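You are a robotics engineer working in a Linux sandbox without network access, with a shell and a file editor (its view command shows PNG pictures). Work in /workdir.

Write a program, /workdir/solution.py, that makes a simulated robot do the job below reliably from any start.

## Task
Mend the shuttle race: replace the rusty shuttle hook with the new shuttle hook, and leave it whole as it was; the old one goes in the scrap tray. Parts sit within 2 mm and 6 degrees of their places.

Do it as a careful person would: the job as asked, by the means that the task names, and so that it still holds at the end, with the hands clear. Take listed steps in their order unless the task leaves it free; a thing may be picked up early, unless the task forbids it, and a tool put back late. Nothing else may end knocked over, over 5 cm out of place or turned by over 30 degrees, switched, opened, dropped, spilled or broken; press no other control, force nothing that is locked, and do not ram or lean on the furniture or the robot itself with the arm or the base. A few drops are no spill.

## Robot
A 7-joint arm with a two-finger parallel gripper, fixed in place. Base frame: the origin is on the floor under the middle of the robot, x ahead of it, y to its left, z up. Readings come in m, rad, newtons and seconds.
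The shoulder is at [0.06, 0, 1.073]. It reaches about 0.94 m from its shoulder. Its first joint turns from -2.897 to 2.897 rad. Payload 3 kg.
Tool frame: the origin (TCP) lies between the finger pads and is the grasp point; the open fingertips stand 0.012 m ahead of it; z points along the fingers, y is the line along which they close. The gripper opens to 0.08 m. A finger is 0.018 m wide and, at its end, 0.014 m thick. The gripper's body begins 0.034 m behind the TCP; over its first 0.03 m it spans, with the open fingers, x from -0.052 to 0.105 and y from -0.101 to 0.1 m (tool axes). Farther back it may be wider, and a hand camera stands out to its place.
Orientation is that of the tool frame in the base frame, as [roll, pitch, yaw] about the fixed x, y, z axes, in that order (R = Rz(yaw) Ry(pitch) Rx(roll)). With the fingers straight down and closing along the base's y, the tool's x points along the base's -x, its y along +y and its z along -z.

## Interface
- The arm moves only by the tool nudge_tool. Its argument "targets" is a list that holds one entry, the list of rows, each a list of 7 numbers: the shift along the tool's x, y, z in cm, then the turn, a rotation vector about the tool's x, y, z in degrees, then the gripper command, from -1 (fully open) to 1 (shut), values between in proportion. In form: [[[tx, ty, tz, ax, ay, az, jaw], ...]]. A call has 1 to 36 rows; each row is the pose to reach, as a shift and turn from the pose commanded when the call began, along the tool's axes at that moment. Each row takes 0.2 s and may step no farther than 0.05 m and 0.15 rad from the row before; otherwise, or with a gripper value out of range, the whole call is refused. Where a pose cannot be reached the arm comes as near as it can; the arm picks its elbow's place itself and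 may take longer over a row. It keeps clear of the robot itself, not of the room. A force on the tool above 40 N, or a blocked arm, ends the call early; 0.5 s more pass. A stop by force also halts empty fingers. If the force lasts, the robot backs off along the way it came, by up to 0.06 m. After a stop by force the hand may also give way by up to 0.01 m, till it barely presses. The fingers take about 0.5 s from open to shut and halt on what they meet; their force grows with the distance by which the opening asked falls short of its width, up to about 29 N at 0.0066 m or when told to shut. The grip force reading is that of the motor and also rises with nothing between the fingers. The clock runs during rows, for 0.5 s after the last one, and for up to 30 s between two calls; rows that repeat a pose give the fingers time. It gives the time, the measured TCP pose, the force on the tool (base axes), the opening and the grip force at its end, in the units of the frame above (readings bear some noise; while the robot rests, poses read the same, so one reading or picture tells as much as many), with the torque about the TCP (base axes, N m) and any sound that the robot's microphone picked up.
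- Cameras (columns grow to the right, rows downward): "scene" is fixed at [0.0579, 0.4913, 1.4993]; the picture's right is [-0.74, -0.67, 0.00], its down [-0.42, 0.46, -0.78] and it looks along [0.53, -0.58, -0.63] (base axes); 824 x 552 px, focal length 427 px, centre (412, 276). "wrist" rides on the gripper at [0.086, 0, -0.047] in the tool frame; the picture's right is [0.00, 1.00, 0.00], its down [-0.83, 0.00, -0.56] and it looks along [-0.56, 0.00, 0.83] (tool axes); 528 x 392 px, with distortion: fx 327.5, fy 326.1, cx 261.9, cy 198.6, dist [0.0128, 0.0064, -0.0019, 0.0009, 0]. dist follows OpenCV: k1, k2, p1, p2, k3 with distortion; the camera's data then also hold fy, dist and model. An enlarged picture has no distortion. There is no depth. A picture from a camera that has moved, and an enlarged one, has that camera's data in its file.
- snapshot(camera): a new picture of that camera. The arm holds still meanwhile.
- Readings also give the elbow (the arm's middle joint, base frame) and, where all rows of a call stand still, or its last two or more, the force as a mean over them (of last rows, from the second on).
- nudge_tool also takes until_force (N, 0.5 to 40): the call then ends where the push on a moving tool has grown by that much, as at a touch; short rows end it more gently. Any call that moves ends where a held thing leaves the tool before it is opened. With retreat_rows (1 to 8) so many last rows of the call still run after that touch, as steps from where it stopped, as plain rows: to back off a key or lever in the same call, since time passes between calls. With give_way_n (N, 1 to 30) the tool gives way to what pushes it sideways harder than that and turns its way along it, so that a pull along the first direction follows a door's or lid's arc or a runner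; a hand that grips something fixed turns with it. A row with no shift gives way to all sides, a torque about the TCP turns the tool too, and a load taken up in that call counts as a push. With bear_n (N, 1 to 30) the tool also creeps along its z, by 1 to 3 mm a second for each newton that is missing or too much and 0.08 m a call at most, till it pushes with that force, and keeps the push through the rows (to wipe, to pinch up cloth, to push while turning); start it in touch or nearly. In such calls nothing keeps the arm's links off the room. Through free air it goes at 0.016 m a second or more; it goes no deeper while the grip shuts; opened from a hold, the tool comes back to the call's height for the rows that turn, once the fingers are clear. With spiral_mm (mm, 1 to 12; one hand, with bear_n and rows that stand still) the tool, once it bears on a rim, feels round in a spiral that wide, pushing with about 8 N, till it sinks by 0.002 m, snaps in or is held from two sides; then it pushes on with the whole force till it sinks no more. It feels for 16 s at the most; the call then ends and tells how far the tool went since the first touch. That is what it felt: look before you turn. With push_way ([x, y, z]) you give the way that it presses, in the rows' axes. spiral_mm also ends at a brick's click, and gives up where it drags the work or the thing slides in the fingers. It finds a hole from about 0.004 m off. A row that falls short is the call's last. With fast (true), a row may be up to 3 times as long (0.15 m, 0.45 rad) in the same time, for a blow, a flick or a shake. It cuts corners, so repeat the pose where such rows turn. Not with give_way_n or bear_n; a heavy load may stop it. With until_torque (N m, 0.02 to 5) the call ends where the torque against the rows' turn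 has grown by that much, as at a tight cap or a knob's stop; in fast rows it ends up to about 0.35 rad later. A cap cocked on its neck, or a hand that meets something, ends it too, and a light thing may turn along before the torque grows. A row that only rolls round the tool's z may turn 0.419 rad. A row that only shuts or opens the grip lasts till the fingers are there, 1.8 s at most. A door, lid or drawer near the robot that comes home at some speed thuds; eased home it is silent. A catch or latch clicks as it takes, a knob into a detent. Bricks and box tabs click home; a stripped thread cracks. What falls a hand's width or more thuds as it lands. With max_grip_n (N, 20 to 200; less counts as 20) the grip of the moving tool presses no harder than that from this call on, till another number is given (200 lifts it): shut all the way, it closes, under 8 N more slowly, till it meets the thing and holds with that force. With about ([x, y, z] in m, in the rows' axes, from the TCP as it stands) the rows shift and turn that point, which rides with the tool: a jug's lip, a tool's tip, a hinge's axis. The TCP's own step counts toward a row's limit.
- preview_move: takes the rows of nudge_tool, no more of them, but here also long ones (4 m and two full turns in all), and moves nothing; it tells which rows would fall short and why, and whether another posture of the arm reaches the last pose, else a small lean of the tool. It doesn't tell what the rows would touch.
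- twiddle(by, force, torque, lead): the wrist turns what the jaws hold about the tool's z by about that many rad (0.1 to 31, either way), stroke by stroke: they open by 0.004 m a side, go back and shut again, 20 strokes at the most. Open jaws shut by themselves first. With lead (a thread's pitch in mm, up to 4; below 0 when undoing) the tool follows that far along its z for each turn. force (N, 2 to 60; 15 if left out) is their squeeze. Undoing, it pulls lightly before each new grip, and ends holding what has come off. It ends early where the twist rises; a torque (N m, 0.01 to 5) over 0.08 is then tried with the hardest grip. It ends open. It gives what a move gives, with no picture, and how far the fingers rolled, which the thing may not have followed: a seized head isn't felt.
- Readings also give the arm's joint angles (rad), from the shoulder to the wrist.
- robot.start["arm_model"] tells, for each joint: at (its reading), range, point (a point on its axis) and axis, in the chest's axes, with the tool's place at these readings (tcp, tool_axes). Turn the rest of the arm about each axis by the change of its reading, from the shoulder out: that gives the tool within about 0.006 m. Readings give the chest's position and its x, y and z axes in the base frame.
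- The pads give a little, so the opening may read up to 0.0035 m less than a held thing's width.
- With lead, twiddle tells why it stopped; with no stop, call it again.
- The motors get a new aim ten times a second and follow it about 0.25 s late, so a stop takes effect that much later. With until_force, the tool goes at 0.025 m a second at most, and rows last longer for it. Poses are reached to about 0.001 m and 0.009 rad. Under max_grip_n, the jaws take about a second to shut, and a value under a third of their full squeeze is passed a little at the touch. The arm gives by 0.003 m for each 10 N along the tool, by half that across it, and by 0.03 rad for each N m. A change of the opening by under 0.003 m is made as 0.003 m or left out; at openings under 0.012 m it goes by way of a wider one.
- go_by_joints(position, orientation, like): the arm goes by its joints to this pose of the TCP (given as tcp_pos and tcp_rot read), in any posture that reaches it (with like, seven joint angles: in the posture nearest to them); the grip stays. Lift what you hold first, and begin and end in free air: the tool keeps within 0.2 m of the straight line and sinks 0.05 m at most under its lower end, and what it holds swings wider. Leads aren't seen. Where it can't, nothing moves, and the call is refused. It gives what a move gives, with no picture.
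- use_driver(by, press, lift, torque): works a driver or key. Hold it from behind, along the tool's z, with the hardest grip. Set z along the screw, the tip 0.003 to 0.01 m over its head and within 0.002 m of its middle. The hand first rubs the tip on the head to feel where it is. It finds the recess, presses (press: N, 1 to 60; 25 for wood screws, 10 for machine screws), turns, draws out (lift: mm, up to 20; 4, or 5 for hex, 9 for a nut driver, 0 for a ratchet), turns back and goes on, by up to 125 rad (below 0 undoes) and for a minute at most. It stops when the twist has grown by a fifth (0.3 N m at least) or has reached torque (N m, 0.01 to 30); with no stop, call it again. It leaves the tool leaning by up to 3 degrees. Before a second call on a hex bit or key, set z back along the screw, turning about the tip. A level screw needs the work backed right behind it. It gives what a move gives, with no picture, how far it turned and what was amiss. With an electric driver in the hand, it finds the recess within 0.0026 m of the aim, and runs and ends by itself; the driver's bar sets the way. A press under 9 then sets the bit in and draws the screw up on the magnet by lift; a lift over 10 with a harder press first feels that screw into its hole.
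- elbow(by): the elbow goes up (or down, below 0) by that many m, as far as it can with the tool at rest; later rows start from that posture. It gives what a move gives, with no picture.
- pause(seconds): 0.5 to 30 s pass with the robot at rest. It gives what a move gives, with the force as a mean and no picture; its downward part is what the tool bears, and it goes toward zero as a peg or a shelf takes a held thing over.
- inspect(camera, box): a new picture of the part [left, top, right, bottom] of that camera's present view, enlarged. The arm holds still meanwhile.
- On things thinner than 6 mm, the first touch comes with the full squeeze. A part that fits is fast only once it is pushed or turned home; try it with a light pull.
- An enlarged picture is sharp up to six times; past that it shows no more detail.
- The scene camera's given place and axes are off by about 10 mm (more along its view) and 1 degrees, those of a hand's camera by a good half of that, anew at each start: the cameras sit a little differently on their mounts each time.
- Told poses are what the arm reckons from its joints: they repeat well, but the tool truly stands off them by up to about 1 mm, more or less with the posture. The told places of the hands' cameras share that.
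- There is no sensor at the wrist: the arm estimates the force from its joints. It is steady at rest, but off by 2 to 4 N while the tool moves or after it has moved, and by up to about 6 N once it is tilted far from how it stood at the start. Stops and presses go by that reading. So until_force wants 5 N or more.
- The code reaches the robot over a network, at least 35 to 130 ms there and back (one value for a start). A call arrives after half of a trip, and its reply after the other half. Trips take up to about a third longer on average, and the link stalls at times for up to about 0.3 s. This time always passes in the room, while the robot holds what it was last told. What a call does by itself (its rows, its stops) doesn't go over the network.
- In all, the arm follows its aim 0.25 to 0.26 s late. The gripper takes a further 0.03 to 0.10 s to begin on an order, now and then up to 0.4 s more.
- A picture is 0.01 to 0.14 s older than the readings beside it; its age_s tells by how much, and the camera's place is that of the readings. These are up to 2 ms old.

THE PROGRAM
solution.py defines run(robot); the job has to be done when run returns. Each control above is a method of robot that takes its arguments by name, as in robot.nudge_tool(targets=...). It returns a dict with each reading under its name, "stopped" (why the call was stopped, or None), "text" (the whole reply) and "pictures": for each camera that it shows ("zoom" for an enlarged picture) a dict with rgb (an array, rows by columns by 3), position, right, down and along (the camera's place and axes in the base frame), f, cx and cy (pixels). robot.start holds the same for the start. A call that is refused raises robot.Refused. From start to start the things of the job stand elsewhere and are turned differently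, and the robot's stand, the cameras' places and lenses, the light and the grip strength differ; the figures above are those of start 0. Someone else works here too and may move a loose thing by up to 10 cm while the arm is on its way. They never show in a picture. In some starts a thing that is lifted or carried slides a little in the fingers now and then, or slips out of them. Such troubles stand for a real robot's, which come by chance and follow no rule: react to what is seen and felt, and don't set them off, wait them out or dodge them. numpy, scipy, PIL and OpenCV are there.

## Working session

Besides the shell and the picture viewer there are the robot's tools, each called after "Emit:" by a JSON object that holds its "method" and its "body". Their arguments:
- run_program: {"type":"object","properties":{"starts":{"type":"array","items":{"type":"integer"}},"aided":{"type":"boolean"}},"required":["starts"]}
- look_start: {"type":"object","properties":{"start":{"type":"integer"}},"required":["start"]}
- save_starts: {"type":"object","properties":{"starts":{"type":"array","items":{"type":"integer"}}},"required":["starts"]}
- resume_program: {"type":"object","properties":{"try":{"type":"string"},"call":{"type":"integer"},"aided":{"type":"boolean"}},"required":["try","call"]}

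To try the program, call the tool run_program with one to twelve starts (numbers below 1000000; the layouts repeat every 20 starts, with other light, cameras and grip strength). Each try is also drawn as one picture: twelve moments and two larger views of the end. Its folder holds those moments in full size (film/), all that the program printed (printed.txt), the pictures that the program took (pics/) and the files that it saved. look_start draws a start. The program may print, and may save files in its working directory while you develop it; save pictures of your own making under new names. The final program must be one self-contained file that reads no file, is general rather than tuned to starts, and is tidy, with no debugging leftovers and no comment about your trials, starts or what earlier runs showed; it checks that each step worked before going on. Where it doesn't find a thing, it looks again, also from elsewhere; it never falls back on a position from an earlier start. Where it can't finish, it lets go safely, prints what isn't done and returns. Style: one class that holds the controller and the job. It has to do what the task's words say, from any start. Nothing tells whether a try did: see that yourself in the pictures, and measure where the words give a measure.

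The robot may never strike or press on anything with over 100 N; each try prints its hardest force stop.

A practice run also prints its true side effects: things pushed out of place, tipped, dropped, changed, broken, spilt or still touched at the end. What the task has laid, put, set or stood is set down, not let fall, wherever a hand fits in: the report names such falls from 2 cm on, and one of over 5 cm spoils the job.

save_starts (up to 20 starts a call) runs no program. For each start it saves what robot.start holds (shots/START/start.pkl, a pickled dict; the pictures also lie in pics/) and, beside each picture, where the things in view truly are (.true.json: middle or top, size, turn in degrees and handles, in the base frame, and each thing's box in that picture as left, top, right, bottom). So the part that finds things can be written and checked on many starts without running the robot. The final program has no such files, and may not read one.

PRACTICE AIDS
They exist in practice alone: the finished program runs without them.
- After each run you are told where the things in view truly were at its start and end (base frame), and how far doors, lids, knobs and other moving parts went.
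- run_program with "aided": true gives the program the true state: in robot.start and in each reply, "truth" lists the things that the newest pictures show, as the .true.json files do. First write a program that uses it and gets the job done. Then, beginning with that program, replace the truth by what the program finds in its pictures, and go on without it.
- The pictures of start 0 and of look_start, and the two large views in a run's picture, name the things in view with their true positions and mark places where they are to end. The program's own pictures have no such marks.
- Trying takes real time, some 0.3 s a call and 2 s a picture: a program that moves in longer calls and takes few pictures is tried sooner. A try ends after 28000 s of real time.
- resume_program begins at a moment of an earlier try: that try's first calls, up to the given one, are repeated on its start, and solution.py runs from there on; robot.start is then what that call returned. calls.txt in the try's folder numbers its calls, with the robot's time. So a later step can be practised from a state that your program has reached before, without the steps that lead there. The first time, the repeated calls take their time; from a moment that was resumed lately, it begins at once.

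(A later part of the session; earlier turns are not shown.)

```bash
cd /workdir && cat src/g_job.py; cat dev/mk.sh; cat dev/tail.py; ls dev runs | head -120
```

```text
    # The job

    def approach(self, name, place):
        """Stand over a part as it will be gripped and measure it; gives the grasp."""
        self.travel(self.over(self.plan_grasp(name, place)))
        for _ in range(2):
            self.measure(name)
            grasp = self.plan_grasp(name, place)
            change = self.stance(self.over(grasp)) - self.stance(self.tool)
            if self.place_of(name) == place or max(norm(change[:3]), norm(change[3:])) < 12:
                break
            self.travel(self.over(grasp))
        return grasp

    def pick(self, name, grasp):
        part = PARTS[name]
        self.fingers(part.gape)
        if not self.move(level(0, 0, 16) @ grasp, 15) or not self.move(grasp, 4, feel=True):
            if self.tool[2, 3] > grasp[2, 3] + 2.5:
                raise RuntimeError(f'the fingers met something over the {name}')
        self.fingers(0, max_grip_n=20)
        if abs(self.opening - part.width) > 2.5:
            self.fingers(part.gape)
            raise RuntimeError(f'the fingers missed the {name}')
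        view = self.look(self.at[name] @ level(0, 0, 8), 32)
        self.held, self.grip, self.snapped = name, inv(self.tool) @ self.at[name], False
        self.grip[1, 3] = 0
        self.measure_hold(view, lifted=False)
        if not self.pull_free():
            self.let_go()
            raise RuntimeError(f'the {name} does not come off')
        if name in self.seated:
            self.seated.remove(name)
        if not self.rise(max(self.table + CARRY_HEIGHT - (self.tool @ self.grip)[2, 3], 2), 6):
            raise RuntimeError(f'the {name} did not lift off')

    def pull_free(self):
        """Lift the held part a little, and put it back if the block comes with it. Tells whether it is free."""
        unloaded = self.force[2]
        for _ in range(3):
            self.rise(8.5, 1.5, max_grip_n=200)
            if unloaded - self.force[2] < 9:
                return True
            self.rise(-8.5, 3)
        return False

    def hover(self, pose):
        """Carry the held part over a pose and look at both."""
        self.travel(self.at_height(pose, self.table + CARRY_HEIGHT) @ inv(self.grip))
        middle = (pose[:3, 3] + (self.tool @ self.grip)[:3, 3] + [0, 0, 10]) / 2
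        view = self.look(level(*middle), 25 + 0.6 * (self.table + CARRY_HEIGHT - pose[2, 3]))
        self.measure_hold(view)
        return view

    def let_go(self):
        name, self.held = self.held, None
        self.at[name] = self.tool @ self.grip
        self.fingers(PARTS[name].gape)
        self.move(self.over(self.tool), 10)

    def set_down(self, pose):
        """Lower the held part to a pose on a flat support and let go of it there."""
        name, goal = self.held, pose @ inv(self.grip)
        free = self.move(level(0, 0, 22) @ goal, 15) and self.move(level(0, 0, 4) @ goal, 4, feel=True)
        if free:
            self.lower(self.tool[2, 3] - goal[2, 3] + 0.5)
        if self.tool[2, 3] > goal[2, 3] + 3:
            raise RuntimeError(f'the {name} met something on its way down')
        self.let_go()
        self.at[name] = self.upright(self.at[name], pose[2, 3] - self.table)

    def park(self):
        """Set the held part down on the mat, at a spot that is seen to be bare."""
        name, free = self.held, self.free.copy()
        for _ in range(6):
            pose = self.plan_parking(name, free.copy())
            view = self.hover(pose)
            area = np.vstack([PARTS[name].outline * [share, share, 0, 1, 1, 1] for share in (0.4, 0.8, 1.1)])
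            area = area[self.unhidden(view, pose, area, self.screens())]
            pixels = self.pixels(view, self.to_camera(view, pose), area)
            if not len(area) or self.is_green(self.sample(view, pixels[None])).mean() > 0.95:
                return self.set_down(pose)
            cell = np.rint((inv(self.mat) @ pose)[:2, 3] / 2).astype(int) + len(free) // 2
            cv2.circle(free, cell.tolist(), 10, 0, -1)
        raise RuntimeError(f'no bare spot was found for the {name}')

    def scrap(self):
        """Set the held part down in the middle of the scrap tray."""
        name = self.held
        for _ in range(3):
            middle, yaw = self.at['tray'][:2, 3], yaw_of(self.tool @ self.grip)
            points = self.obstacles(name)
            poses = {turn: level(*middle, self.table + TRAY_FLOOR, yaw + turn) for turn in range(-180, 180, 10)}
            pose = poses[max(poses, key=lambda turn: self.fitness(poses[turn] @ inv(self.grip), name, points)
                             - abs(turn) / 40)]
            self.hover(pose)
            self.at['tray'], match = self.spot(self.look(), 'tray', self.at['tray'], 25, 15)
            if match < 0.4:
                raise RuntimeError('the scrap tray is not where it was')
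            if norm(self.at['tray'][:2, 3] - middle) < 6:
                return self.set_down(pose)
        raise RuntimeError('the scrap tray does not stay put')

    def line_up(self, pose):
        """Bring the held part to a pose as exactly as the arm allows."""
        self.move(pose @ inv(self.grip), 5, feel=True)
        for _ in range(3):
            self.measure_hold(self.look(pose @ level(0, 0, 8), 32))
            error = (pose - self.tool @ self.grip)[:3, 3] * [1, 1, 0]
            if norm(error) < 0.45:
                return
            self.nudge([level(*0.7 * error @ self.tool[:3, :3])])

    def off_seat(self):
        """How far the held part is from its seat, in the block's axes."""
        return (inv(self.seat(self.held)) @ self.tool @ self.grip)[:3, 3]

    def insert(self):
        """Set the held part into the race; after a miss it is measured anew and aimed a little to one side."""
        name, part = self.held, PARTS[self.held]
        for ahead in (0, 0, 0.7, -0.7):
            self.measure_block(self.hover(self.seat(name)))
            if not self.fits_race():
                break
            mouth = self.at['block'] @ level(0, 0, part.rim + 3)
            if name == 'bobbin case':
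                mouth[:2, 3] = self.at['bobbin'][:2, 3]
            self.line_up(level(*ahead * self.tool[:3, 0]) @ mouth)
            self.lower(self.off_seat()[2] + 1)
            if self.off_seat()[2] > 2.5 and part.press:
                self.nudge([np.eye(4)] * 2, bear_n=9, spiral_mm=3)
            if self.off_seat()[2] < 2.5:
                return self.settle()
            if not self.pull_free():
                self.let_go()
                raise RuntimeError(f'the {name} has jammed')
        self.park()

    def settle(self):
        """Let go of a part that has gone in; the case first draws the bobbin to the middle."""
        name = self.held
        if name == 'bobbin case' and norm(self.off_seat()[:2]) > 0.8 and not self.snapped:
            self.rise(2.5, 1.5)
            self.line_up(level(0, 0, 3.5) @ self.seat(name))
            self.lower(4.5)
        self.let_go()
        self.at[name] = self.seat(name)
        self.seated.append(name)

    def press_home(self, name):
        """Push a snap fit home with both fingertips. Tells whether the part now holds as it should."""
        if not PARTS[name].press:
            return True
        opening, top = PARTS[name].press
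        for _ in range(2):
            if not self.snapped:
                self.fingers(opening)
                self.move(level(*self.at[name][:3, 3] + [0, 0, top + 17], yaw_of(self.tool)) @ FINGERS_DOWN, 10)
                self.lower(5)
                self.nudge([np.eye(4)] * 8, bear_n=30, give_way_n=3)
                self.rise(30, 6)
        return self.snapped

    def fits_race(self):
        """Whether the held part can be set into the race without taking it anew."""
        tool = self.seat(self.held) @ inv(self.grip)
        return tilt_of(tool) < 5 and self.fitness(tool, self.held, self.obstacles(self.held, True)) > -20

    def recover(self, name):
        """After a setback: get clear, set down what is held, and look over the whole mat again."""
        if self.held:
            self.park()
        self.move(self.over(self.tool), 10)
        self.fingers(80)
        views = []
        for thing in ('block', 'tray'):
            self.find_loose(views, thing)
        if name not in self.seated:
            self.find_loose(views, name)

    def bring(self, name, place):
        """Bring a part to its place, and see that it lies there."""
        trouble = None
        for _ in range(10):
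            try:
                if trouble:
                    self.recover(name)
                    trouble = None
                grasp = self.approach(name, place)
                if self.place_of(name) == place and (place != 'race' or self.press_home(name)):
                    return
                self.pick(name, grasp)
                if place == 'tray':
                    self.scrap()
                elif place == 'race' and self.fits_race():
                    self.insert()
                else:
                    self.park()
            except RuntimeError as setback:
                trouble = setback
                print(f'Setback: {setback}.')
        raise RuntimeError(trouble or f'the {name} does not come to rest in its place')

    def withdraw(self):
        """Set down whatever is still held and take the hand away."""
        if self.held:
            try:
                self.park()
            except RuntimeError:
                if self.held:
                    self.lower(min(self.tool[2, 3] - self.table, 140), 4)
                    self.let_go()
        if self.mat is not None:
            self.move(self.at_height(self.tool, max(self.tool[2, 3], self.table + 100)), 10)
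            self.travel(self.overlook(self.mat[:2, 3], -135))

    def prepare(self):
        for _ in range(3):
            try:
                return self.survey()
            except RuntimeError as setback:
                print(f'Setback: {setback}.')
        raise RuntimeError('the bench was not made out')

    def mend(self):
        left = list(STEPS)
        try:
            self.prepare()
            while left:
                self.bring(*left[0])
                left.pop(0)
            print('The new hook is in, the race is whole again and the rusty hook lies in the scrap tray.')
        except (RuntimeError, self.robot.Refused) as trouble:
            print(f'Stopped: {trouble}. Not done:', ', '.join(f'{name} to the {place}' for name, place in left))
        try:
            self.withdraw()
        except (RuntimeError, self.robot.Refused) as trouble:
            print(f'The hand could not withdraw: {trouble}.')


def run(robot):
    ShuttleRace(robot).mend()
#!/bin/bash
cd /workdir; cat src/*.py > solution.py; for f in "$@"; do cat dev/$f.py >> solution.py; done; python3 -c "import runpy; runpy.run_path('solution.py')" && wc -l solution.py


import pickle, traceback, time as _time
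np.set_printoptions(precision=2, suppress=True, linewidth=200)
def _xyz(T): return '[%.1f %.1f %.1f y%.1f t%.1f]' % (*T[:3, 3], yaw_of(T), tilt_of(T))
TRUE = {'new hook': 'new shuttle hook', 'rusty hook': 'rusty shuttle hook', 'block': 'race block', 'tray': 'scrap tray', 'bobbin': 'green bobbin'}
class Spy:
    def __init__(s, robot):
        s.r = robot; s.start = robot.start; s.Refused = robot.Refused; s.n = 0; s.truth = {}; s.last = robot.start; s.f = open('log.txt', 'w'); s.t = 0
    def log(s, *a): print('%3d %5.1f' % (s.n, s.t), *a, file=s.f, flush=True)
    def __getattr__(s, k):
        fn = getattr(s.r, k)
        def call(**kw):
            s.n += 1; r = fn(**kw); s.last = r; s.t = r.get('time', s.t)
            t = r.get('truth')
            if t:
                if isinstance(t, dict): t = t.get('things') or sum([(v['things'] if isinstance(v, dict) else v) for v in t.values()], [])
                s.truth = {x['name']: x for x in t}
            if k == 'nudge_tool':
                rows = kw['targets'][0]
                s.log('   nudge', len(rows), np.array(rows[-1]) * [10, 10, 10, 1, 1, 1, 1], 'feel' if 'until_force' in kw else 'SPIRAL' if 'spiral_mm' in kw else '', '->', 1000 * np.array(r['tcp_pos']), 'F', r['force'], 'w', round(1000 * r['gripper_width'], 1), (r['stopped'] or '')[:70], r.get('heard') or '')
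            return r
        return call
class Dev(ShuttleRace):
    def __init__(s, robot):
        s.meta = []; ShuttleRace.__init__(s, robot); s.log = robot.log
    def look(s, pose=None, half=50.0):
        v = ShuttleRace.look(s, pose, half); v.n = s.robot.n; v.truth = s.robot.truth
        v.rec = dict(n=v.n, opening=v.opening, truth=v.truth, lens=s.lens, table=s.table, held=s.held, grip=s.grip, at=dict(s.at), seated=list(s.seated), fits=[]); s.meta.append(v.rec)
        s.log('  look', _xyz(s.tool)); return v
    def true(s, v, name):
        t = v.truth.get(TRUE.get(name, name))
        if not t: return ''
        c = 1000 * np.array(t['centre']); T = level(c[0], c[1], 1000 * t['foot_top_z'][0], t['yaw']) @ level(0, -4.2 if 'hook' in name else -12.3 if 'case' in name else 0, 0)
        return 'TRUE ' + _xyz(T)[:-5] + 't%s]' % t['tilt']
    def spot(s, v, name, about, radius, swing=180):
        p, m = ShuttleRace.spot(s, v, name, about, radius, swing); v.rec['fits'].append((name, p, m))
        rel = 'rel ' + _xyz(inv(s.at['block']) @ p) if 'block' in s.at and norm((p - s.at['block'])[:2, 3]) < 20 else ''
        s.log(' spot', v.n, name, radius, _xyz(p), 'm %.2f' % m, rel, s.true(v, name)); return p, m
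    def refine(s, *a, **k):
        r = ShuttleRace.refine(s, *a, **k); s.recent = getattr(s, 'recent', [])[-40:] + [r]; return r
    def measure_hold(s, v, lifted=True):
        g = s.grip; s.recent = []
        try: ShuttleRace.measure_hold(s, v, lifted)
        finally:
            m = max([r[1] for r in s.recent] or [0]); wide = len(s.recent) > 5; v.rec['fits'].append((s.held, v.tool @ s.grip, m))
            s.log(' hold', v.n, 'WIDE %.2f' % max(r[1] for r in s.recent[:5]) if wide else '', s.held, 'grip', s.grip[:3, 3], 'change', (s.grip - g)[:3, 3], Rotation.from_matrix(s.grip[:3, :3] @ g[:3, :3].T).as_rotvec(degrees=True), 'm %.2f' % m, _xyz(v.tool @ s.grip), s.true(v, s.held))
    def calibrate(s, a, b, c):
        ShuttleRace.calibrate(s, a, b, c); k = norm(s.lens[0, :3]); c = inv(np.diag([1 / k, 1 / k, 1, 1]) @ s.lens)
        s.log(' CAL', (c - MOUNT)[:3, 3], Rotation.from_matrix(MOUNT[:3, :3].T @ c[:3, :3]).as_rotvec(degrees=True), 'f %.2f' % (100 * k - 100), _xyz(s.at['block']), s.true(b[-1], 'block'))
    def lower(s, depth, step=1.5):
        r = ShuttleRace.lower(s, depth, step)
        if s.held: s.log(' lower', s.held, r, 'rel', _xyz(inv(s.seat(s.held)) @ s.tool @ s.grip))
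        return r
    def pick(s, name, grasp):
        s.log('PICK', name, _xyz(grasp), 'turn %.0f' % wrap(yaw_of(grasp) - yaw_of(s.at[name]) + 90), 'room %.1f reach %.1f' % (s.clearance(grasp, s.obstacles(name, s.above_race(name)), PARTS[name].gape), s.reach_margin(grasp)))
        return ShuttleRace.pick(s, name, grasp)
    def set_down(s, pose):
        t = pose @ inv(s.grip); s.log('SET', s.held, _xyz(pose), 'room %.1f reach %.1f' % (s.clearance(t, s.obstacles(s.held), PARTS[s.held].gape), s.reach_margin(t)))
        return ShuttleRace.set_down(s, pose)
    def recover(s, name):
        s.log('RECOVER', name); return ShuttleRace.recover(s, name)
    def bring(s, name, place):
        s.log('BRING', name, place); ShuttleRace.bring(s, name, place)
        pickle.dump({k: getattr(s, k) for k in ('lens', 'table', 'at', 'seated', 'mat', 'free', 'tall', 'bias')}, open('state%d.pkl' % s.robot.n, 'wb'))
_print = print
def run(robot):
    spy = Spy(robot); s = Dev(spy); t0 = _time.time()
    def say(*a, **k):
        if 'file' in k: return _print(*a, **k)
        spy.log('PRINT', *a); _print(*a)
    globals()['print'] = say
    try: s.mend()
    except Exception: spy.log(traceback.format_exc()); _print(traceback.format_exc()[-600:])
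    pickle.dump(dict(meta=s.meta, mat=s.mat, free=s.free, tall=s.tall, lens=s.lens, table=s.table), open('meta.pkl', 'wb'))
    _print('calls', spy.n, 'pics', len(s.meta), 'robot s', round(spy.t), 'real s', round(_time.time() - t0))
dev:
a.png
b.png
c1.py
c2.py
cal17.pkl
cal17b.pkl
e1.py
e10.py
e11.py
e12.py
e13.py
e2.py
e3.py
e4.py
e5.py
e6.py
e7.py
e8.py
e9.py
ed.py
ex.py
g1.py
g2.py
g3.py
g4.py
g5.py
g6.py
g7.py
g8.py
g9.py
geo.py
lib0.py
mk.sh
mont.py
ov.py
ov0.jpg
ov1.jpg
ov2.jpg
ov3.jpg
ov4.jpg
par3.pkl
par7.pkl
res.py
show.py
sum.py
t1.py
t10.py
t11.py
t12.py
t13.py
t14.py
t15.py
t16.py
t17.py
t2.py
t3.py
t4.py
t5.py
t6.py
t7.py
t8.py
t9.py
tail.py
vt.py

runs:
002_start1
003_start9
004_start11
005_start11
006_start11
007_start11
008_start5
009_start11
010_start2
011_start11
012_start11
013_start9
014_start0
015_start5
016_start5
017_start0
017_start1
017_start2
017_start3
017_start4
017_start5
017_start6
017_start7
017_start8
017_start9
018_start11
019_start11
020_start11
021_start11
022_start11
023_start11
024_start11
025_start11
026_start11
027_start11
028_start11
029_start11
030_start1
030_start3
030_start4
030_start5
030_start6
030_start7
031_start1
032_start0
032_start15
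032_start2
032_start4
032_start6
032_start8
033_start29
033_start30
033_start32
```

Emit:
{"method": "run_program", "body": {"starts": [40,41,42,43,45,47,48,51,55,64,66,69], "aided": true}}

```text
start 40: the program ran to its end; ended at 280 s after 220 calls; force stops 0; side effects: none; picture: runs/034_start40/film.png
truly, at the start (base frame, m): race block middle [0.713, 0.443, 0.804], turned 73.0 degrees; new shuttle hook middle [0.785, 0.524, 0.784], turned 152.0 degrees; race ring middle [0.713, 0.443, 0.816], turned 73.0 degrees; bobbin case middle [0.701, 0.446, 0.823], turned 73.0 degrees; race scrap top [0.636, 0.325, 0.781], turned -72.0 degrees; scrap tray middle [0.636, 0.325, 0.787], turned -72.0 degrees
truly, at the end (base frame, m): race block middle [0.712, 0.442, 0.804], turned 73.0 degrees; new shuttle hook middle [0.708, 0.443, 0.82], turned 74.0 degrees; race ring middle [0.712, 0.442, 0.816], turned 81.0 degrees; bobbin case middle [0.7, 0.446, 0.823], turned 74.0 degrees; rusty shuttle hook middle [0.627, 0.325, 0.788], turned 74.0 degrees; race scrap top [0.636, 0.325, 0.781], turned -72.0 degrees; scrap tray middle [0.636, 0.325, 0.787], turned -72.0 degrees; thread spool middle [0.502, 0.511, 0.809], turned -133.0 degrees; thread spool middle [0.536, 0.544, 0.809], turned 179.0 degrees; thread spool middle [0.57, 0.578, 0.809], turned -27.0 degrees; thread spool middle [0.468, 0.544, 0.809], turned 144.0 degrees; thread spool middle [0.434, 0.511, 0.809], turned -54.0 degrees; thread spool middle [0.502, 0.578, 0.809], turned -172.0 degrees; spool rack middle [0.502, 0.544, 0.798], turned -135.0 degrees; thread spool middle [0.536, 0.612, 0.809], turned 90.0 degrees; lid middle [0.35, 0.59, 0.844], turned -135.0 degrees
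Setback: the fingers missed the race ring.
The new hook is in, the race is whole again and the rusty hook lies in the scrap tray.
calls 220 pics 57 robot s 280 real s 308

start 41: the program ran to its end; ended at 259 s after 207 calls; force stops 0; side effects: none; picture: runs/034_start41/film.png
truly, at the start (base frame, m): race block middle [0.093, 0.782, 0.804], turned 59.0 degrees; new shuttle hook middle [0.093, 0.669, 0.784], turned 36.0 degrees; race ring middle [0.093, 0.782, 0.816], turned 59.0 degrees; bobbin case middle [0.082, 0.788, 0.823], turned 59.0 degrees; rusty shuttle hook middle [0.089, 0.784, 0.82], turned 59.0 degrees; race scrap top [0.06, 0.583, 0.781], turned 90.0 degrees; scrap tray middle [0.06, 0.583, 0.787], turned 90.0 degrees; thread spool middle [-0.104, 0.568, 0.809], turned -9.0 degrees; thread spool middle [-0.056, 0.616, 0.809], turned -88.0 degrees; thread spool middle [-0.104, 0.616, 0.809], turned -171.0 degrees; thread spool middle [-0.056, 0.664, 0.809], turned -136.0 degrees; lid middle [-0.22, 0.565, 0.844], turned -90.0 degrees; spool rack middle [-0.08, 0.64, 0.798], turned -90.0 degrees; thread spool middle [-0.104, 0.664, 0.809], turned -127.0 degrees; thread spool middle [-0.056, 0.712, 0.809], turned 18.0 degrees; small jar middle [-0.22, 0.565, 0.811], turned -90.0 degrees
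truly, at the end (base frame, m): race block middle [0.093, 0.782, 0.804], turned 59.0 degrees; new shuttle hook middle [0.089, 0.784, 0.82], turned 61.0 degrees; race ring middle [0.093, 0.782, 0.816], turned 59.0 degrees; bobbin case middle [0.082, 0.788, 0.823], turned 59.0 degrees; rusty shuttle hook middle [0.055, 0.582, 0.788], turned 59.0 degrees; race scrap top [0.06, 0.583, 0.781], turned 90.0 degrees; scrap tray middle [0.06, 0.583, 0.787], turned 90.0 degrees; thread spool middle [-0.056, 0.616, 0.809], turned -88.0 degrees; thread spool middle [-0.056, 0.664, 0.809], turned -136.0 degrees; thread spool middle [-0.104, 0.568, 0.809], turned -9.0 degrees; thread spool middle [-0.104, 0.616, 0.809], turned -171.0 degrees; thread spool middle [-0.056, 0.712, 0.809], turned 18.0 degrees; thread spool middle [-0.104, 0.664, 0.809], turned -127.0 degrees; spool rack middle [-0.08, 0.64, 0.798], turned -90.0 degrees; thread spool middle [-0.104, 0.712, 0.809], turned 135.0 degrees
Setback: the race block is not where it was.
The new hook is in, the race is whole again and the rusty hook lies in the scrap tray.
calls 207 pics 58 robot s 259 real s 291

start 42: the program ran to its end; ended at 307 s after 238 calls; force stops 0; side effects: none; picture: runs/034_start42/film.png
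truly, at the start (base frame, m): race block middle [0.023, 0.701, 0.804], turned 99.0 degrees; new shuttle hook middle [0.018, 0.822, 0.784], turned -125.0 degrees; race ring middle [0.023, 0.701, 0.816], turned 99.0 degrees; bobbin case middle [0.011, 0.699, 0.823], turned 99.0 degrees; rusty shuttle hook middle [0.019, 0.7, 0.82], turned 99.0 degrees; race scrap top [0.069, 0.567, 0.781], turned 148.0 degrees; thread spool middle [-0.154, 0.568, 0.809], turned -9.0 degrees; thread spool middle [-0.106, 0.616, 0.809], turned -88.0 degrees; scrap tray middle [0.069, 0.567, 0.787], turned 148.0 degrees; thread spool middle [-0.154, 0.616, 0.809], turned -171.0 degrees; thread spool middle [-0.106, 0.664, 0.809], turned -136.0 degrees; spool rack middle [-0.13, 0.64, 0.798], turned -90.0 degrees; lid middle [-0.27, 0.565, 0.844], turned -90.0 degrees; thread spool middle [-0.154, 0.664, 0.809], turned -127.0 degrees; thread spool middle [-0.106, 0.712, 0.809], turned 18.0 degrees; small jar middle [-0.27, 0.565, 0.811], turned -90.0 degrees
truly, at the end (base frame, m): race block middle [0.023, 0.701, 0.804], turned 99.0 degrees; new shuttle hook middle [0.018, 0.7, 0.82], turned 100.0 degrees; race ring middle [0.023, 0.701, 0.816], turned 98.0 degrees; bobbin case middle [0.011, 0.699, 0.823], turned 99.0 degrees; rusty shuttle hook middle [0.064, 0.563, 0.788], turned 100.0 degrees; race scrap top [0.069, 0.567, 0.781], turned 148.0 degrees; scrap tray middle [0.069, 0.567, 0.787], turned 148.0 degrees; thread spool middle [-0.106, 0.616, 0.809], turned -88.0 degrees; thread spool middle [-0.106, 0.664, 0.809], turned -136.0 degrees; thread spool middle [-0.154, 0.568, 0.809], turned -9.0 degrees; thread spool middle [-0.106, 0.712, 0.809], turned 18.0 degrees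; thread spool middle [-0.154, 0.616, 0.809], turned -171.0 degrees; thread spool middle [-0.154, 0.664, 0.809], turned -127.0 degrees; spool rack middle [-0.13, 0.64, 0.798], turned -90.0 degrees; thread spool middle [-0.154, 0.712, 0.809], turned 135.0 degrees; button middle [-0.244, 0.637, 0.777], turned -87.0 degrees
Setback: the race ring slipped out of the fingers.
Setback: the fingers missed the bobbin.
The new hook is in, the race is whole again and the rusty hook lies in the scrap tray.
calls 238 pics 62 robot s 307 real s 342

start 43: the program ran to its end; ended at 286 s after 236 calls; force stops 0; side effects: none; picture: runs/034_start43/film.png
truly, at the start (base frame, m): race block middle [0.186, 0.732, 0.804], turned 56.0 degrees; new shuttle hook middle [0.233, 0.495, 0.784], turned -91.0 degrees; race ring middle [0.186, 0.732, 0.816], turned 56.0 degrees; bobbin case middle [0.176, 0.739, 0.823], turned 56.0 degrees; rusty shuttle hook middle [0.182, 0.734, 0.82], turned 56.0 degrees; race scrap top [0.177, 0.569, 0.781], turned 0.0 degrees
truly, at the end (base frame, m): race block middle [0.186, 0.732, 0.804], turned 56.0 degrees; new shuttle hook middle [0.182, 0.734, 0.82], turned 58.0 degrees; race ring middle [0.186, 0.732, 0.816], turned 56.0 degrees; bobbin case middle [0.176, 0.738, 0.823], turned 57.0 degrees; rusty shuttle hook middle [0.172, 0.572, 0.788], turned 57.0 degrees; race scrap top [0.177, 0.569, 0.781], turned 0.0 degrees; scrap tray middle [0.177, 0.569, 0.787], turned 0.0 degrees; thread spool middle [-0.006, 0.566, 0.809], turned -88.0 degrees; thread spool middle [-0.006, 0.614, 0.809], turned -136.0 degrees; thread spool middle [-0.054, 0.518, 0.809], turned -9.0 degrees; thread spool middle [-0.054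, 0.566, 0.809], turned -171.0 degrees; thread spool middle [-0.006, 0.662, 0.809], turned 18.0 degrees; thread spool middle [-0.054, 0.614, 0.809], turned -127.0 degrees; spool rack middle [-0.03, 0.59, 0.798], turned -90.0 degrees; thread spool middle [-0.054, 0.662, 0.809], turned 135.0 degrees; tailor's chalk middle [-0.019, 0.78, 0.778], turned -70.0 degrees
Setback: the fingers missed the bobbin.
The new hook is in, the race is whole again and the rusty hook lies in the scrap tray.
calls 236 pics 64 robot s 286 real s 327

start 45: the program ran to its end; ended at 60 s after 71 calls; force stops 0; side effects: none; picture: runs/034_start45/film.png
truly, at the start (base frame, m): race block middle [0.105, 0.801, 0.804], turned 96.0 degrees; new shuttle hook middle [0.064, 0.67, 0.784], turned 61.0 degrees; race ring middle [0.105, 0.801, 0.816], turned 96.0 degrees; bobbin case middle [0.092, 0.8, 0.823], turned 96.0 degrees; rusty shuttle hook middle [0.1, 0.801, 0.82], turned 96.0 degrees; race scrap top [0.101, 0.567, 0.781], turned -170.0 degrees; lid middle [-0.22, 0.565, 0.844], turned -90.0 degrees; small jar middle [-0.22, 0.565, 0.811], turned -90.0 degrees; thread spool middle [-0.104, 0.568, 0.809], turned -9.0 degrees; thread spool middle [-0.104, 0.616, 0.809], turned -171.0 degrees; button middle [-0.23, 0.638, 0.777], turned -40.0 degrees; button middle [-0.194, 0.637, 0.777], turned -87.0 degrees; thread spool middle [-0.056, 0.616, 0.809], turned -88.0 degrees
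truly, at the end (base frame, m): race block middle [0.105, 0.801, 0.804], turned 96.0 degrees; new shuttle hook middle [0.064, 0.67, 0.784], turned 61.0 degrees; race ring middle [0.105, 0.801, 0.816], turned 96.0 degrees; bobbin case middle [0.092, 0.8, 0.823], turned 96.0 degrees; rusty shuttle hook middle [0.1, 0.801, 0.82], turned 96.0 degrees; race scrap top [0.101, 0.567, 0.781], turned -170.0 degrees; thread spool middle [-0.104, 0.568, 0.809], turned -9.0 degrees; thread spool middle [-0.056, 0.616, 0.809], turned -88.0 degrees; thread spool middle [-0.104, 0.616, 0.809], turned -171.0 degrees; thread spool middle [-0.056, 0.664, 0.809], turned -136.0 degrees; lid middle [-0.22, 0.565, 0.844], turned -90.0 degrees; scrap tray middle [0.101, 0.567, 0.787], turned -170.0 degrees; thread spool middle [-0.104, 0.664, 0.809], turned -127.0 degrees; spool rack middle [-0.08, 0.64, 0.798], turned -90.0 degrees; thread spool middle [-0.056, 0.712, 0.809], turned 18.0 degrees; thread spool middle [-0.104, 0.712, 0.809], turned 135.0 degrees
Setback: the race block is not where it was.
Setback: the race block is not where it was.
Setback: the race block is not where it was.
Stopped: the bench was not made out. Not done: bobbin case to the mat, bobbin to the mat, race ring to the mat, rusty hook to the tray, new hook to the race, race ring to the race, bobbin to the race, bobbin case to the race
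calls 71 pics 30 robot s 60 real s 107

start 47: the program ran to its end; ended at 262 s after 206 calls; force stops 0; side effects: none; picture: runs/034_start47/film.png
truly, at the start (base frame, m): race block middle [0.192, 0.776, 0.804], turned 86.0 degrees; new shuttle hook middle [0.281, 0.676, 0.784], turned -54.0 degrees; race ring middle [0.192, 0.776, 0.816], turned 86.0 degrees; bobbin case middle [0.179, 0.777, 0.823], turned 86.0 degrees; rusty shuttle hook middle [0.188, 0.776, 0.82], turned 86.0 degrees; race scrap top [0.177, 0.651, 0.781], turned 158.0 degrees; thread spool middle [-0.004, 0.618, 0.809], turned -9.0 degrees; lid middle [-0.12, 0.615, 0.844], turned -90.0 degrees; thread spool middle [0.044, 0.666, 0.809], turned -88.0 degrees; thread spool middle [-0.004, 0.666, 0.809], turned -171.0 degrees; small jar middle [-0.12, 0.615, 0.811], turned -90.0 degrees; scrap tray middle [0.177, 0.651, 0.787], turned 158.0 degrees; thread spool middle [0.044, 0.714, 0.809], turned -136.0 degrees; spool rack middle [0.02, 0.69, 0.798], turned -90.0 degrees; thread spool middle [-0.004, 0.714, 0.809], turned -127.0 degrees
truly, at the end (base frame, m): race block middle [0.192, 0.776, 0.804], turned 86.0 degrees; new shuttle hook middle [0.188, 0.776, 0.82], turned 87.0 degrees; race ring middle [0.192, 0.776, 0.816], turned 84.0 degrees; bobbin case middle [0.179, 0.776, 0.823], turned 86.0 degrees; rusty shuttle hook middle [0.172, 0.652, 0.788], turned 76.0 degrees; race scrap top [0.177, 0.651, 0.781], turned 158.0 degrees; scrap tray middle [0.177, 0.651, 0.787], turned 158.0 degrees; thread spool middle [0.044, 0.666, 0.809], turned -88.0 degrees; thread spool middle [0.044, 0.714, 0.809], turned -136.0 degrees; thread spool middle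 [-0.004, 0.618, 0.809], turned -9.0 degrees; thread spool middle [-0.004, 0.666, 0.809], turned -171.0 degrees; thread spool middle [0.044, 0.762, 0.809], turned 18.0 degrees; thread spool middle [-0.004, 0.714, 0.809], turned -127.0 degrees; spool rack middle [0.02, 0.69, 0.798], turned -90.0 degrees; thread spool middle [-0.004, 0.762, 0.809], turned 135.0 degrees; button middle [-0.094, 0.687, 0.777], turned -87.0 degrees
Setback: the fingers missed the bobbin.
The new hook is in, the race is whole again and the rusty hook lies in the scrap tray.
calls 206 pics 55 robot s 262 real s 290

start 48: the program ran to its end; ended at 358 s after 229 calls; force stops 0; side effects: none; picture: runs/034_start48/film.png
truly, at the start (base frame, m): race block middle [0.595, 0.454, 0.804], turned 41.0 degrees; new shuttle hook middle [0.53, 0.348, 0.784], turned 120.0 degrees; race ring middle [0.595, 0.454, 0.816], turned 41.0 degrees; bobbin case middle [0.587, 0.464, 0.823], turned 41.0 degrees; race scrap top [0.464, 0.264, 0.781], turned 39.0 degrees; scrap tray middle [0.464, 0.264, 0.787], turned 39.0 degrees; thread spool middle [0.361, 0.44, 0.809], turned -133.0 degrees; thread spool middle [0.293, 0.44, 0.809], turned -54.0 degrees
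truly, at the end (base frame, m): race block middle [0.595, 0.455, 0.804], turned 41.0 degrees; new shuttle hook middle [0.592, 0.458, 0.82], turned 42.0 degrees; race ring middle [0.595, 0.455, 0.816], turned 46.0 degrees; bobbin case middle [0.587, 0.464, 0.823], turned 41.0 degrees; rusty shuttle hook middle [0.459, 0.27, 0.788], turned 42.0 degrees; race scrap top [0.464, 0.264, 0.781], turned 39.0 degrees; scrap tray middle [0.464, 0.264, 0.787], turned 39.0 degrees; thread spool middle [0.361, 0.44, 0.809], turned -133.0 degrees; thread spool middle [0.395, 0.474, 0.809], turned 179.0 degrees; thread spool middle [0.429, 0.508, 0.809], turned -27.0 degrees; thread spool middle [0.293, 0.44, 0.809], turned -54.0 degrees; thread spool middle [0.327, 0.474, 0.809], turned 144.0 degrees; thread spool middle [0.361, 0.508, 0.809], turned -172.0 degrees; spool rack middle [0.361, 0.474, 0.798], turned -135.0 degrees; thread spool middle [0.395, 0.542, 0.809], turned 90.0 degrees; lid middle [0.209, 0.52, 0.844], turned -135.0 degrees
Setback: the race ring slipped out of the fingers.
Setback: the fingers met something over the race ring.
The new hook is in, the race is whole again and the rusty hook lies in the scrap tray.
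calls 229 pics 57 robot s 358 real s 361

start 51: the program ran to its end; ended at 271 s after 192 calls; force stops 0; side effects: none; picture: runs/034_start51/film.png
truly, at the start (base frame, m): race block middle [0.118, 0.701, 0.804], turned 93.0 degrees; new shuttle hook middle [0.253, 0.655, 0.784], turned -87.0 degrees; race ring middle [0.118, 0.701, 0.816], turned 93.0 degrees; bobbin case middle [0.106, 0.7, 0.823], turned 93.0 degrees; rusty shuttle hook middle [0.114, 0.7, 0.82], turned 93.0 degrees; race scrap top [0.151, 0.547, 0.781], turned -30.0 degrees; scrap tray middle [0.151, 0.547, 0.787], turned -30.0 degrees; thread spool middle [-0.006, 0.566, 0.809], turned -88.0 degrees; thread spool middle [-0.006, 0.614, 0.809], turned -136.0 degrees; thread spool middle [-0.054, 0.518, 0.809], turned -9.0 degrees; thread spool middle [-0.054, 0.566, 0.809], turned -171.0 degrees; thread spool middle [-0.006, 0.662, 0.809], turned 18.0 degrees; spool rack middle [-0.03, 0.59, 0.798], turned -90.0 degrees; thread spool middle [-0.054, 0.614, 0.809], turned -127.0 degrees
truly, at the end (base frame, m): race block middle [0.118, 0.701, 0.804], turned 93.0 degrees; new shuttle hook middle [0.114, 0.7, 0.82], turned 95.0 degrees; race ring middle [0.118, 0.701, 0.816], turned 92.0 degrees; bobbin case middle [0.106, 0.7, 0.823], turned 94.0 degrees; rusty shuttle hook middle [0.145, 0.546, 0.788], turned 93.0 degrees; race scrap top [0.151, 0.547, 0.781], turned -31.0 degrees; scrap tray middle [0.151, 0.547, 0.787], turned -31.0 degrees; thread spool middle [-0.006, 0.566, 0.809], turned -88.0 degrees; thread spool middle [-0.006, 0.614, 0.809], turned -136.0 degrees; thread spool middle [-0.054, 0.518, 0.809], turned -9.0 degrees; thread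 spool middle [-0.006, 0.662, 0.809], turned 18.0 degrees; thread spool middle [-0.054, 0.566, 0.809], turned -171.0 degrees; thread spool middle [-0.054, 0.614, 0.809], turned -127.0 degrees; spool rack middle [-0.03, 0.59, 0.798], turned -90.0 degrees; thread spool middle [-0.054, 0.662, 0.809], turned 135.0 degrees; tailor's chalk middle [-0.019, 0.78, 0.778], turned -70.0 degrees
The new hook is in, the race is whole again and the rusty hook lies in the scrap tray.
calls 192 pics 49 robot s 271 real s 299

start 55: the program ran to its end; ended at 396 s after 288 calls; force stops 0; side effects: none; picture: runs/034_start55/film.png
truly, at the start (base frame, m): race block middle [0.843, -0.1, 0.804], turned -2.0 degrees; new shuttle hook middle [0.718, -0.108, 0.784], turned -41.0 degrees; race ring middle [0.843, -0.1, 0.816], turned -2.0 degrees; bobbin case middle [0.843, -0.087, 0.823], turned -2.0 degrees; rusty shuttle hook middle [0.843, -0.096, 0.82], turned -2.0 degrees; race scrap top [0.683, -0.01, 0.781], turned 0.0 degrees; scrap tray middle [0.683, -0.01, 0.787], turned 0.0 degrees; thread spool middle [0.716, 0.106, 0.809], turned -178.0 degrees; thread spool middle [0.668, 0.154, 0.809], turned -99.0 degrees
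truly, at the end (base frame, m): race block middle [0.841, -0.099, 0.804], turned -2.0 degrees; new shuttle hook middle [0.841, -0.095, 0.82], turned -1.0 degrees; race ring middle [0.841, -0.099, 0.816], turned -10.0 degrees; bobbin case middle [0.842, -0.087, 0.823], turned -1.0 degrees; rusty shuttle hook middle [0.68, -0.003, 0.788], turned 0.0 degrees; race scrap top [0.682, -0.01, 0.781], turned 0.0 degrees; scrap tray middle [0.682, -0.01, 0.787], turned 0.0 degrees; thread spool middle [0.716, 0.106, 0.809], turned -178.0 degrees; thread spool middle [0.764, 0.106, 0.809], turned 134.0 degrees; thread spool middle [0.668, 0.154, 0.809], turned -99.0 degrees; thread spool middle [0.716, 0.154, 0.809], turned 99.0 degrees; thread spool middle [0.812, 0.106, 0.809], turned -72.0 degrees; thread spool middle [0.764, 0.154, 0.809], turned 143.0 degrees; spool rack middle [0.74, 0.13, 0.798], turned 180.0 degrees; thread spool middle [0.812, 0.154, 0.809], turned 45.0 degrees; lid middle [0.665, 0.27, 0.844], turned -180.0 degrees
Setback: the fingers missed the race ring.
The new hook is in, the race is whole again and the rusty hook lies in the scrap tray.
calls 288 pics 75 robot s 396 real s 506

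start 64: the program ran to its end; ended at 256 s after 208 calls; force stops 0; side effects: none; picture: runs/034_start64/film.png
truly, at the start (base frame, m): race block middle [0.165, 0.789, 0.804], turned 112.0 degrees; new shuttle hook middle [0.219, 0.667, 0.784], turned -26.0 degrees; race ring middle [0.165, 0.789, 0.816], turned 112.0 degrees; bobbin case middle [0.153, 0.785, 0.823], turned 112.0 degrees; rusty shuttle hook middle [0.161, 0.788, 0.82], turned 112.0 degrees; race scrap top [0.11, 0.633, 0.781], turned 90.0 degrees
truly, at the end (base frame, m): race block middle [0.165, 0.789, 0.804], turned 112.0 degrees; new shuttle hook middle [0.161, 0.787, 0.82], turned 112.0 degrees; race ring middle [0.165, 0.789, 0.816], turned 112.0 degrees; bobbin case middle [0.153, 0.784, 0.823], turned 112.0 degrees; rusty shuttle hook middle [0.104, 0.629, 0.788], turned 111.0 degrees; race scrap top [0.11, 0.633, 0.781], turned 90.0 degrees; scrap tray middle [0.11, 0.633, 0.787], turned 90.0 degrees; thread spool middle [-0.006, 0.666, 0.809], turned -88.0 degrees; thread spool middle [-0.006, 0.714, 0.809], turned -136.0 degrees; thread spool middle [-0.054, 0.618, 0.809], turned -9.0 degrees; thread spool middle [-0.054, 0.666, 0.809], turned -171.0 degrees; thread spool middle [-0.006, 0.762, 0.809], turned 18.0 degrees; thread spool middle [-0.054, 0.714, 0.809], turned -127.0 degrees; spool rack middle [-0.03, 0.69, 0.798], turned -90.0 degrees; thread spool middle [-0.054, 0.762, 0.809], turned 135.0 degrees; lid middle [-0.17, 0.615, 0.844], turned -90.0 degrees
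The new hook is in, the race is whole again and the rusty hook lies in the scrap tray.
calls 208 pics 57 robot s 256 real s 288

start 66: the program ran to its end; ended at 242 s after 186 calls; force stops 0; side effects: none; picture: runs/034_start66/film.png
truly, at the start (base frame, m): race block middle [0.006, 0.767, 0.804], turned 100.0 degrees; new shuttle hook middle [0.09, 0.544, 0.784], turned 151.0 degrees; race ring middle [0.006, 0.767, 0.816], turned 100.0 degrees; bobbin case middle [-0.006, 0.765, 0.823], turned 100.0 degrees; race scrap top [-0.006, 0.612, 0.781], turned 123.0 degrees; scrap tray middle [-0.006, 0.612, 0.787], turned 123.0 degrees
truly, at the end (base frame, m): race block middle [0.006, 0.767, 0.804], turned 100.0 degrees; new shuttle hook middle [0.002, 0.766, 0.82], turned 101.0 degrees; race ring middle [0.006, 0.767, 0.816], turned 99.0 degrees; bobbin case middle [-0.006, 0.765, 0.823], turned 101.0 degrees; rusty shuttle hook middle [-0.011, 0.611, 0.788], turned 101.0 degrees; race scrap top [-0.006, 0.612, 0.781], turned 123.0 degrees; scrap tray middle [-0.006, 0.612, 0.787], turned 123.0 degrees; thread spool middle [-0.156, 0.616, 0.809], turned -88.0 degrees; thread spool middle [-0.156, 0.664, 0.809], turned -136.0 degrees; thread spool middle [-0.204, 0.568, 0.809], turned -9.0 degrees; thread spool middle [-0.156, 0.712, 0.809], turned 18.0 degrees; thread spool middle [-0.204, 0.616, 0.809], turned -171.0 degrees; thread spool middle [-0.204, 0.664, 0.809], turned -127.0 degrees; spool rack middle [-0.18, 0.64, 0.798], turned -90.0 degrees; thread spool middle [-0.204, 0.712, 0.809], turned 135.0 degrees; button middle [-0.294, 0.637, 0.777], turned -87.0 degrees
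The new hook is in, the race is whole again and the rusty hook lies in the scrap tray.
calls 186 pics 49 robot s 242 real s 265

start 69: the program ran to its end; ended at 250 s after 189 calls; force stops 0; side effects: none; picture: runs/034_start69/film.png
truly, at the start (base frame, m): race block middle [0.179, 0.781, 0.804], turned 111.0 degrees; new shuttle hook middle [0.213, 0.649, 0.784], turned 177.0 degrees; race ring middle [0.179, 0.781, 0.816], turned 111.0 degrees; bobbin case middle [0.168, 0.776, 0.823], turned 111.0 degrees; rusty shuttle hook middle [0.176, 0.779, 0.82], turned 111.0 degrees; race scrap top [0.11, 0.583, 0.781], turned 90.0 degrees; scrap tray middle [0.11, 0.583, 0.787], turned 90.0 degrees
truly, at the end (base frame, m): race block middle [0.18, 0.781, 0.804], turned 111.0 degrees; new shuttle hook middle [0.175, 0.779, 0.82], turned 112.0 degrees; race ring middle [0.18, 0.781, 0.816], turned 112.0 degrees; bobbin case middle [0.168, 0.776, 0.823], turned 114.0 degrees; rusty shuttle hook middle [0.104, 0.581, 0.788], turned 112.0 degrees; race scrap top [0.11, 0.583, 0.781], turned 90.0 degrees; scrap tray middle [0.11, 0.583, 0.787], turned 90.0 degrees; thread spool middle [-0.006, 0.616, 0.809], turned -88.0 degrees; thread spool middle [-0.006, 0.664, 0.809], turned -136.0 degrees; thread spool middle [-0.054, 0.568, 0.809], turned -9.0 degrees; thread spool middle [-0.006, 0.712, 0.809], turned 18.0 degrees; thread spool middle [-0.054, 0.616, 0.809], turned -171.0 degrees; thread spool middle [-0.054, 0.664, 0.809], turned -127.0 degrees; spool rack middle [-0.03, 0.64, 0.798], turned -90.0 degrees; thread spool middle [-0.054, 0.712, 0.809], turned 135.0 degrees; tailor's chalk middle [-0.019, 0.83, 0.778],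 turned -70.0 degrees
The new hook is in, the race is whole again and the rusty hook lies in the scrap tray.
calls 189 pics 49 robot s 250 real s 273
```

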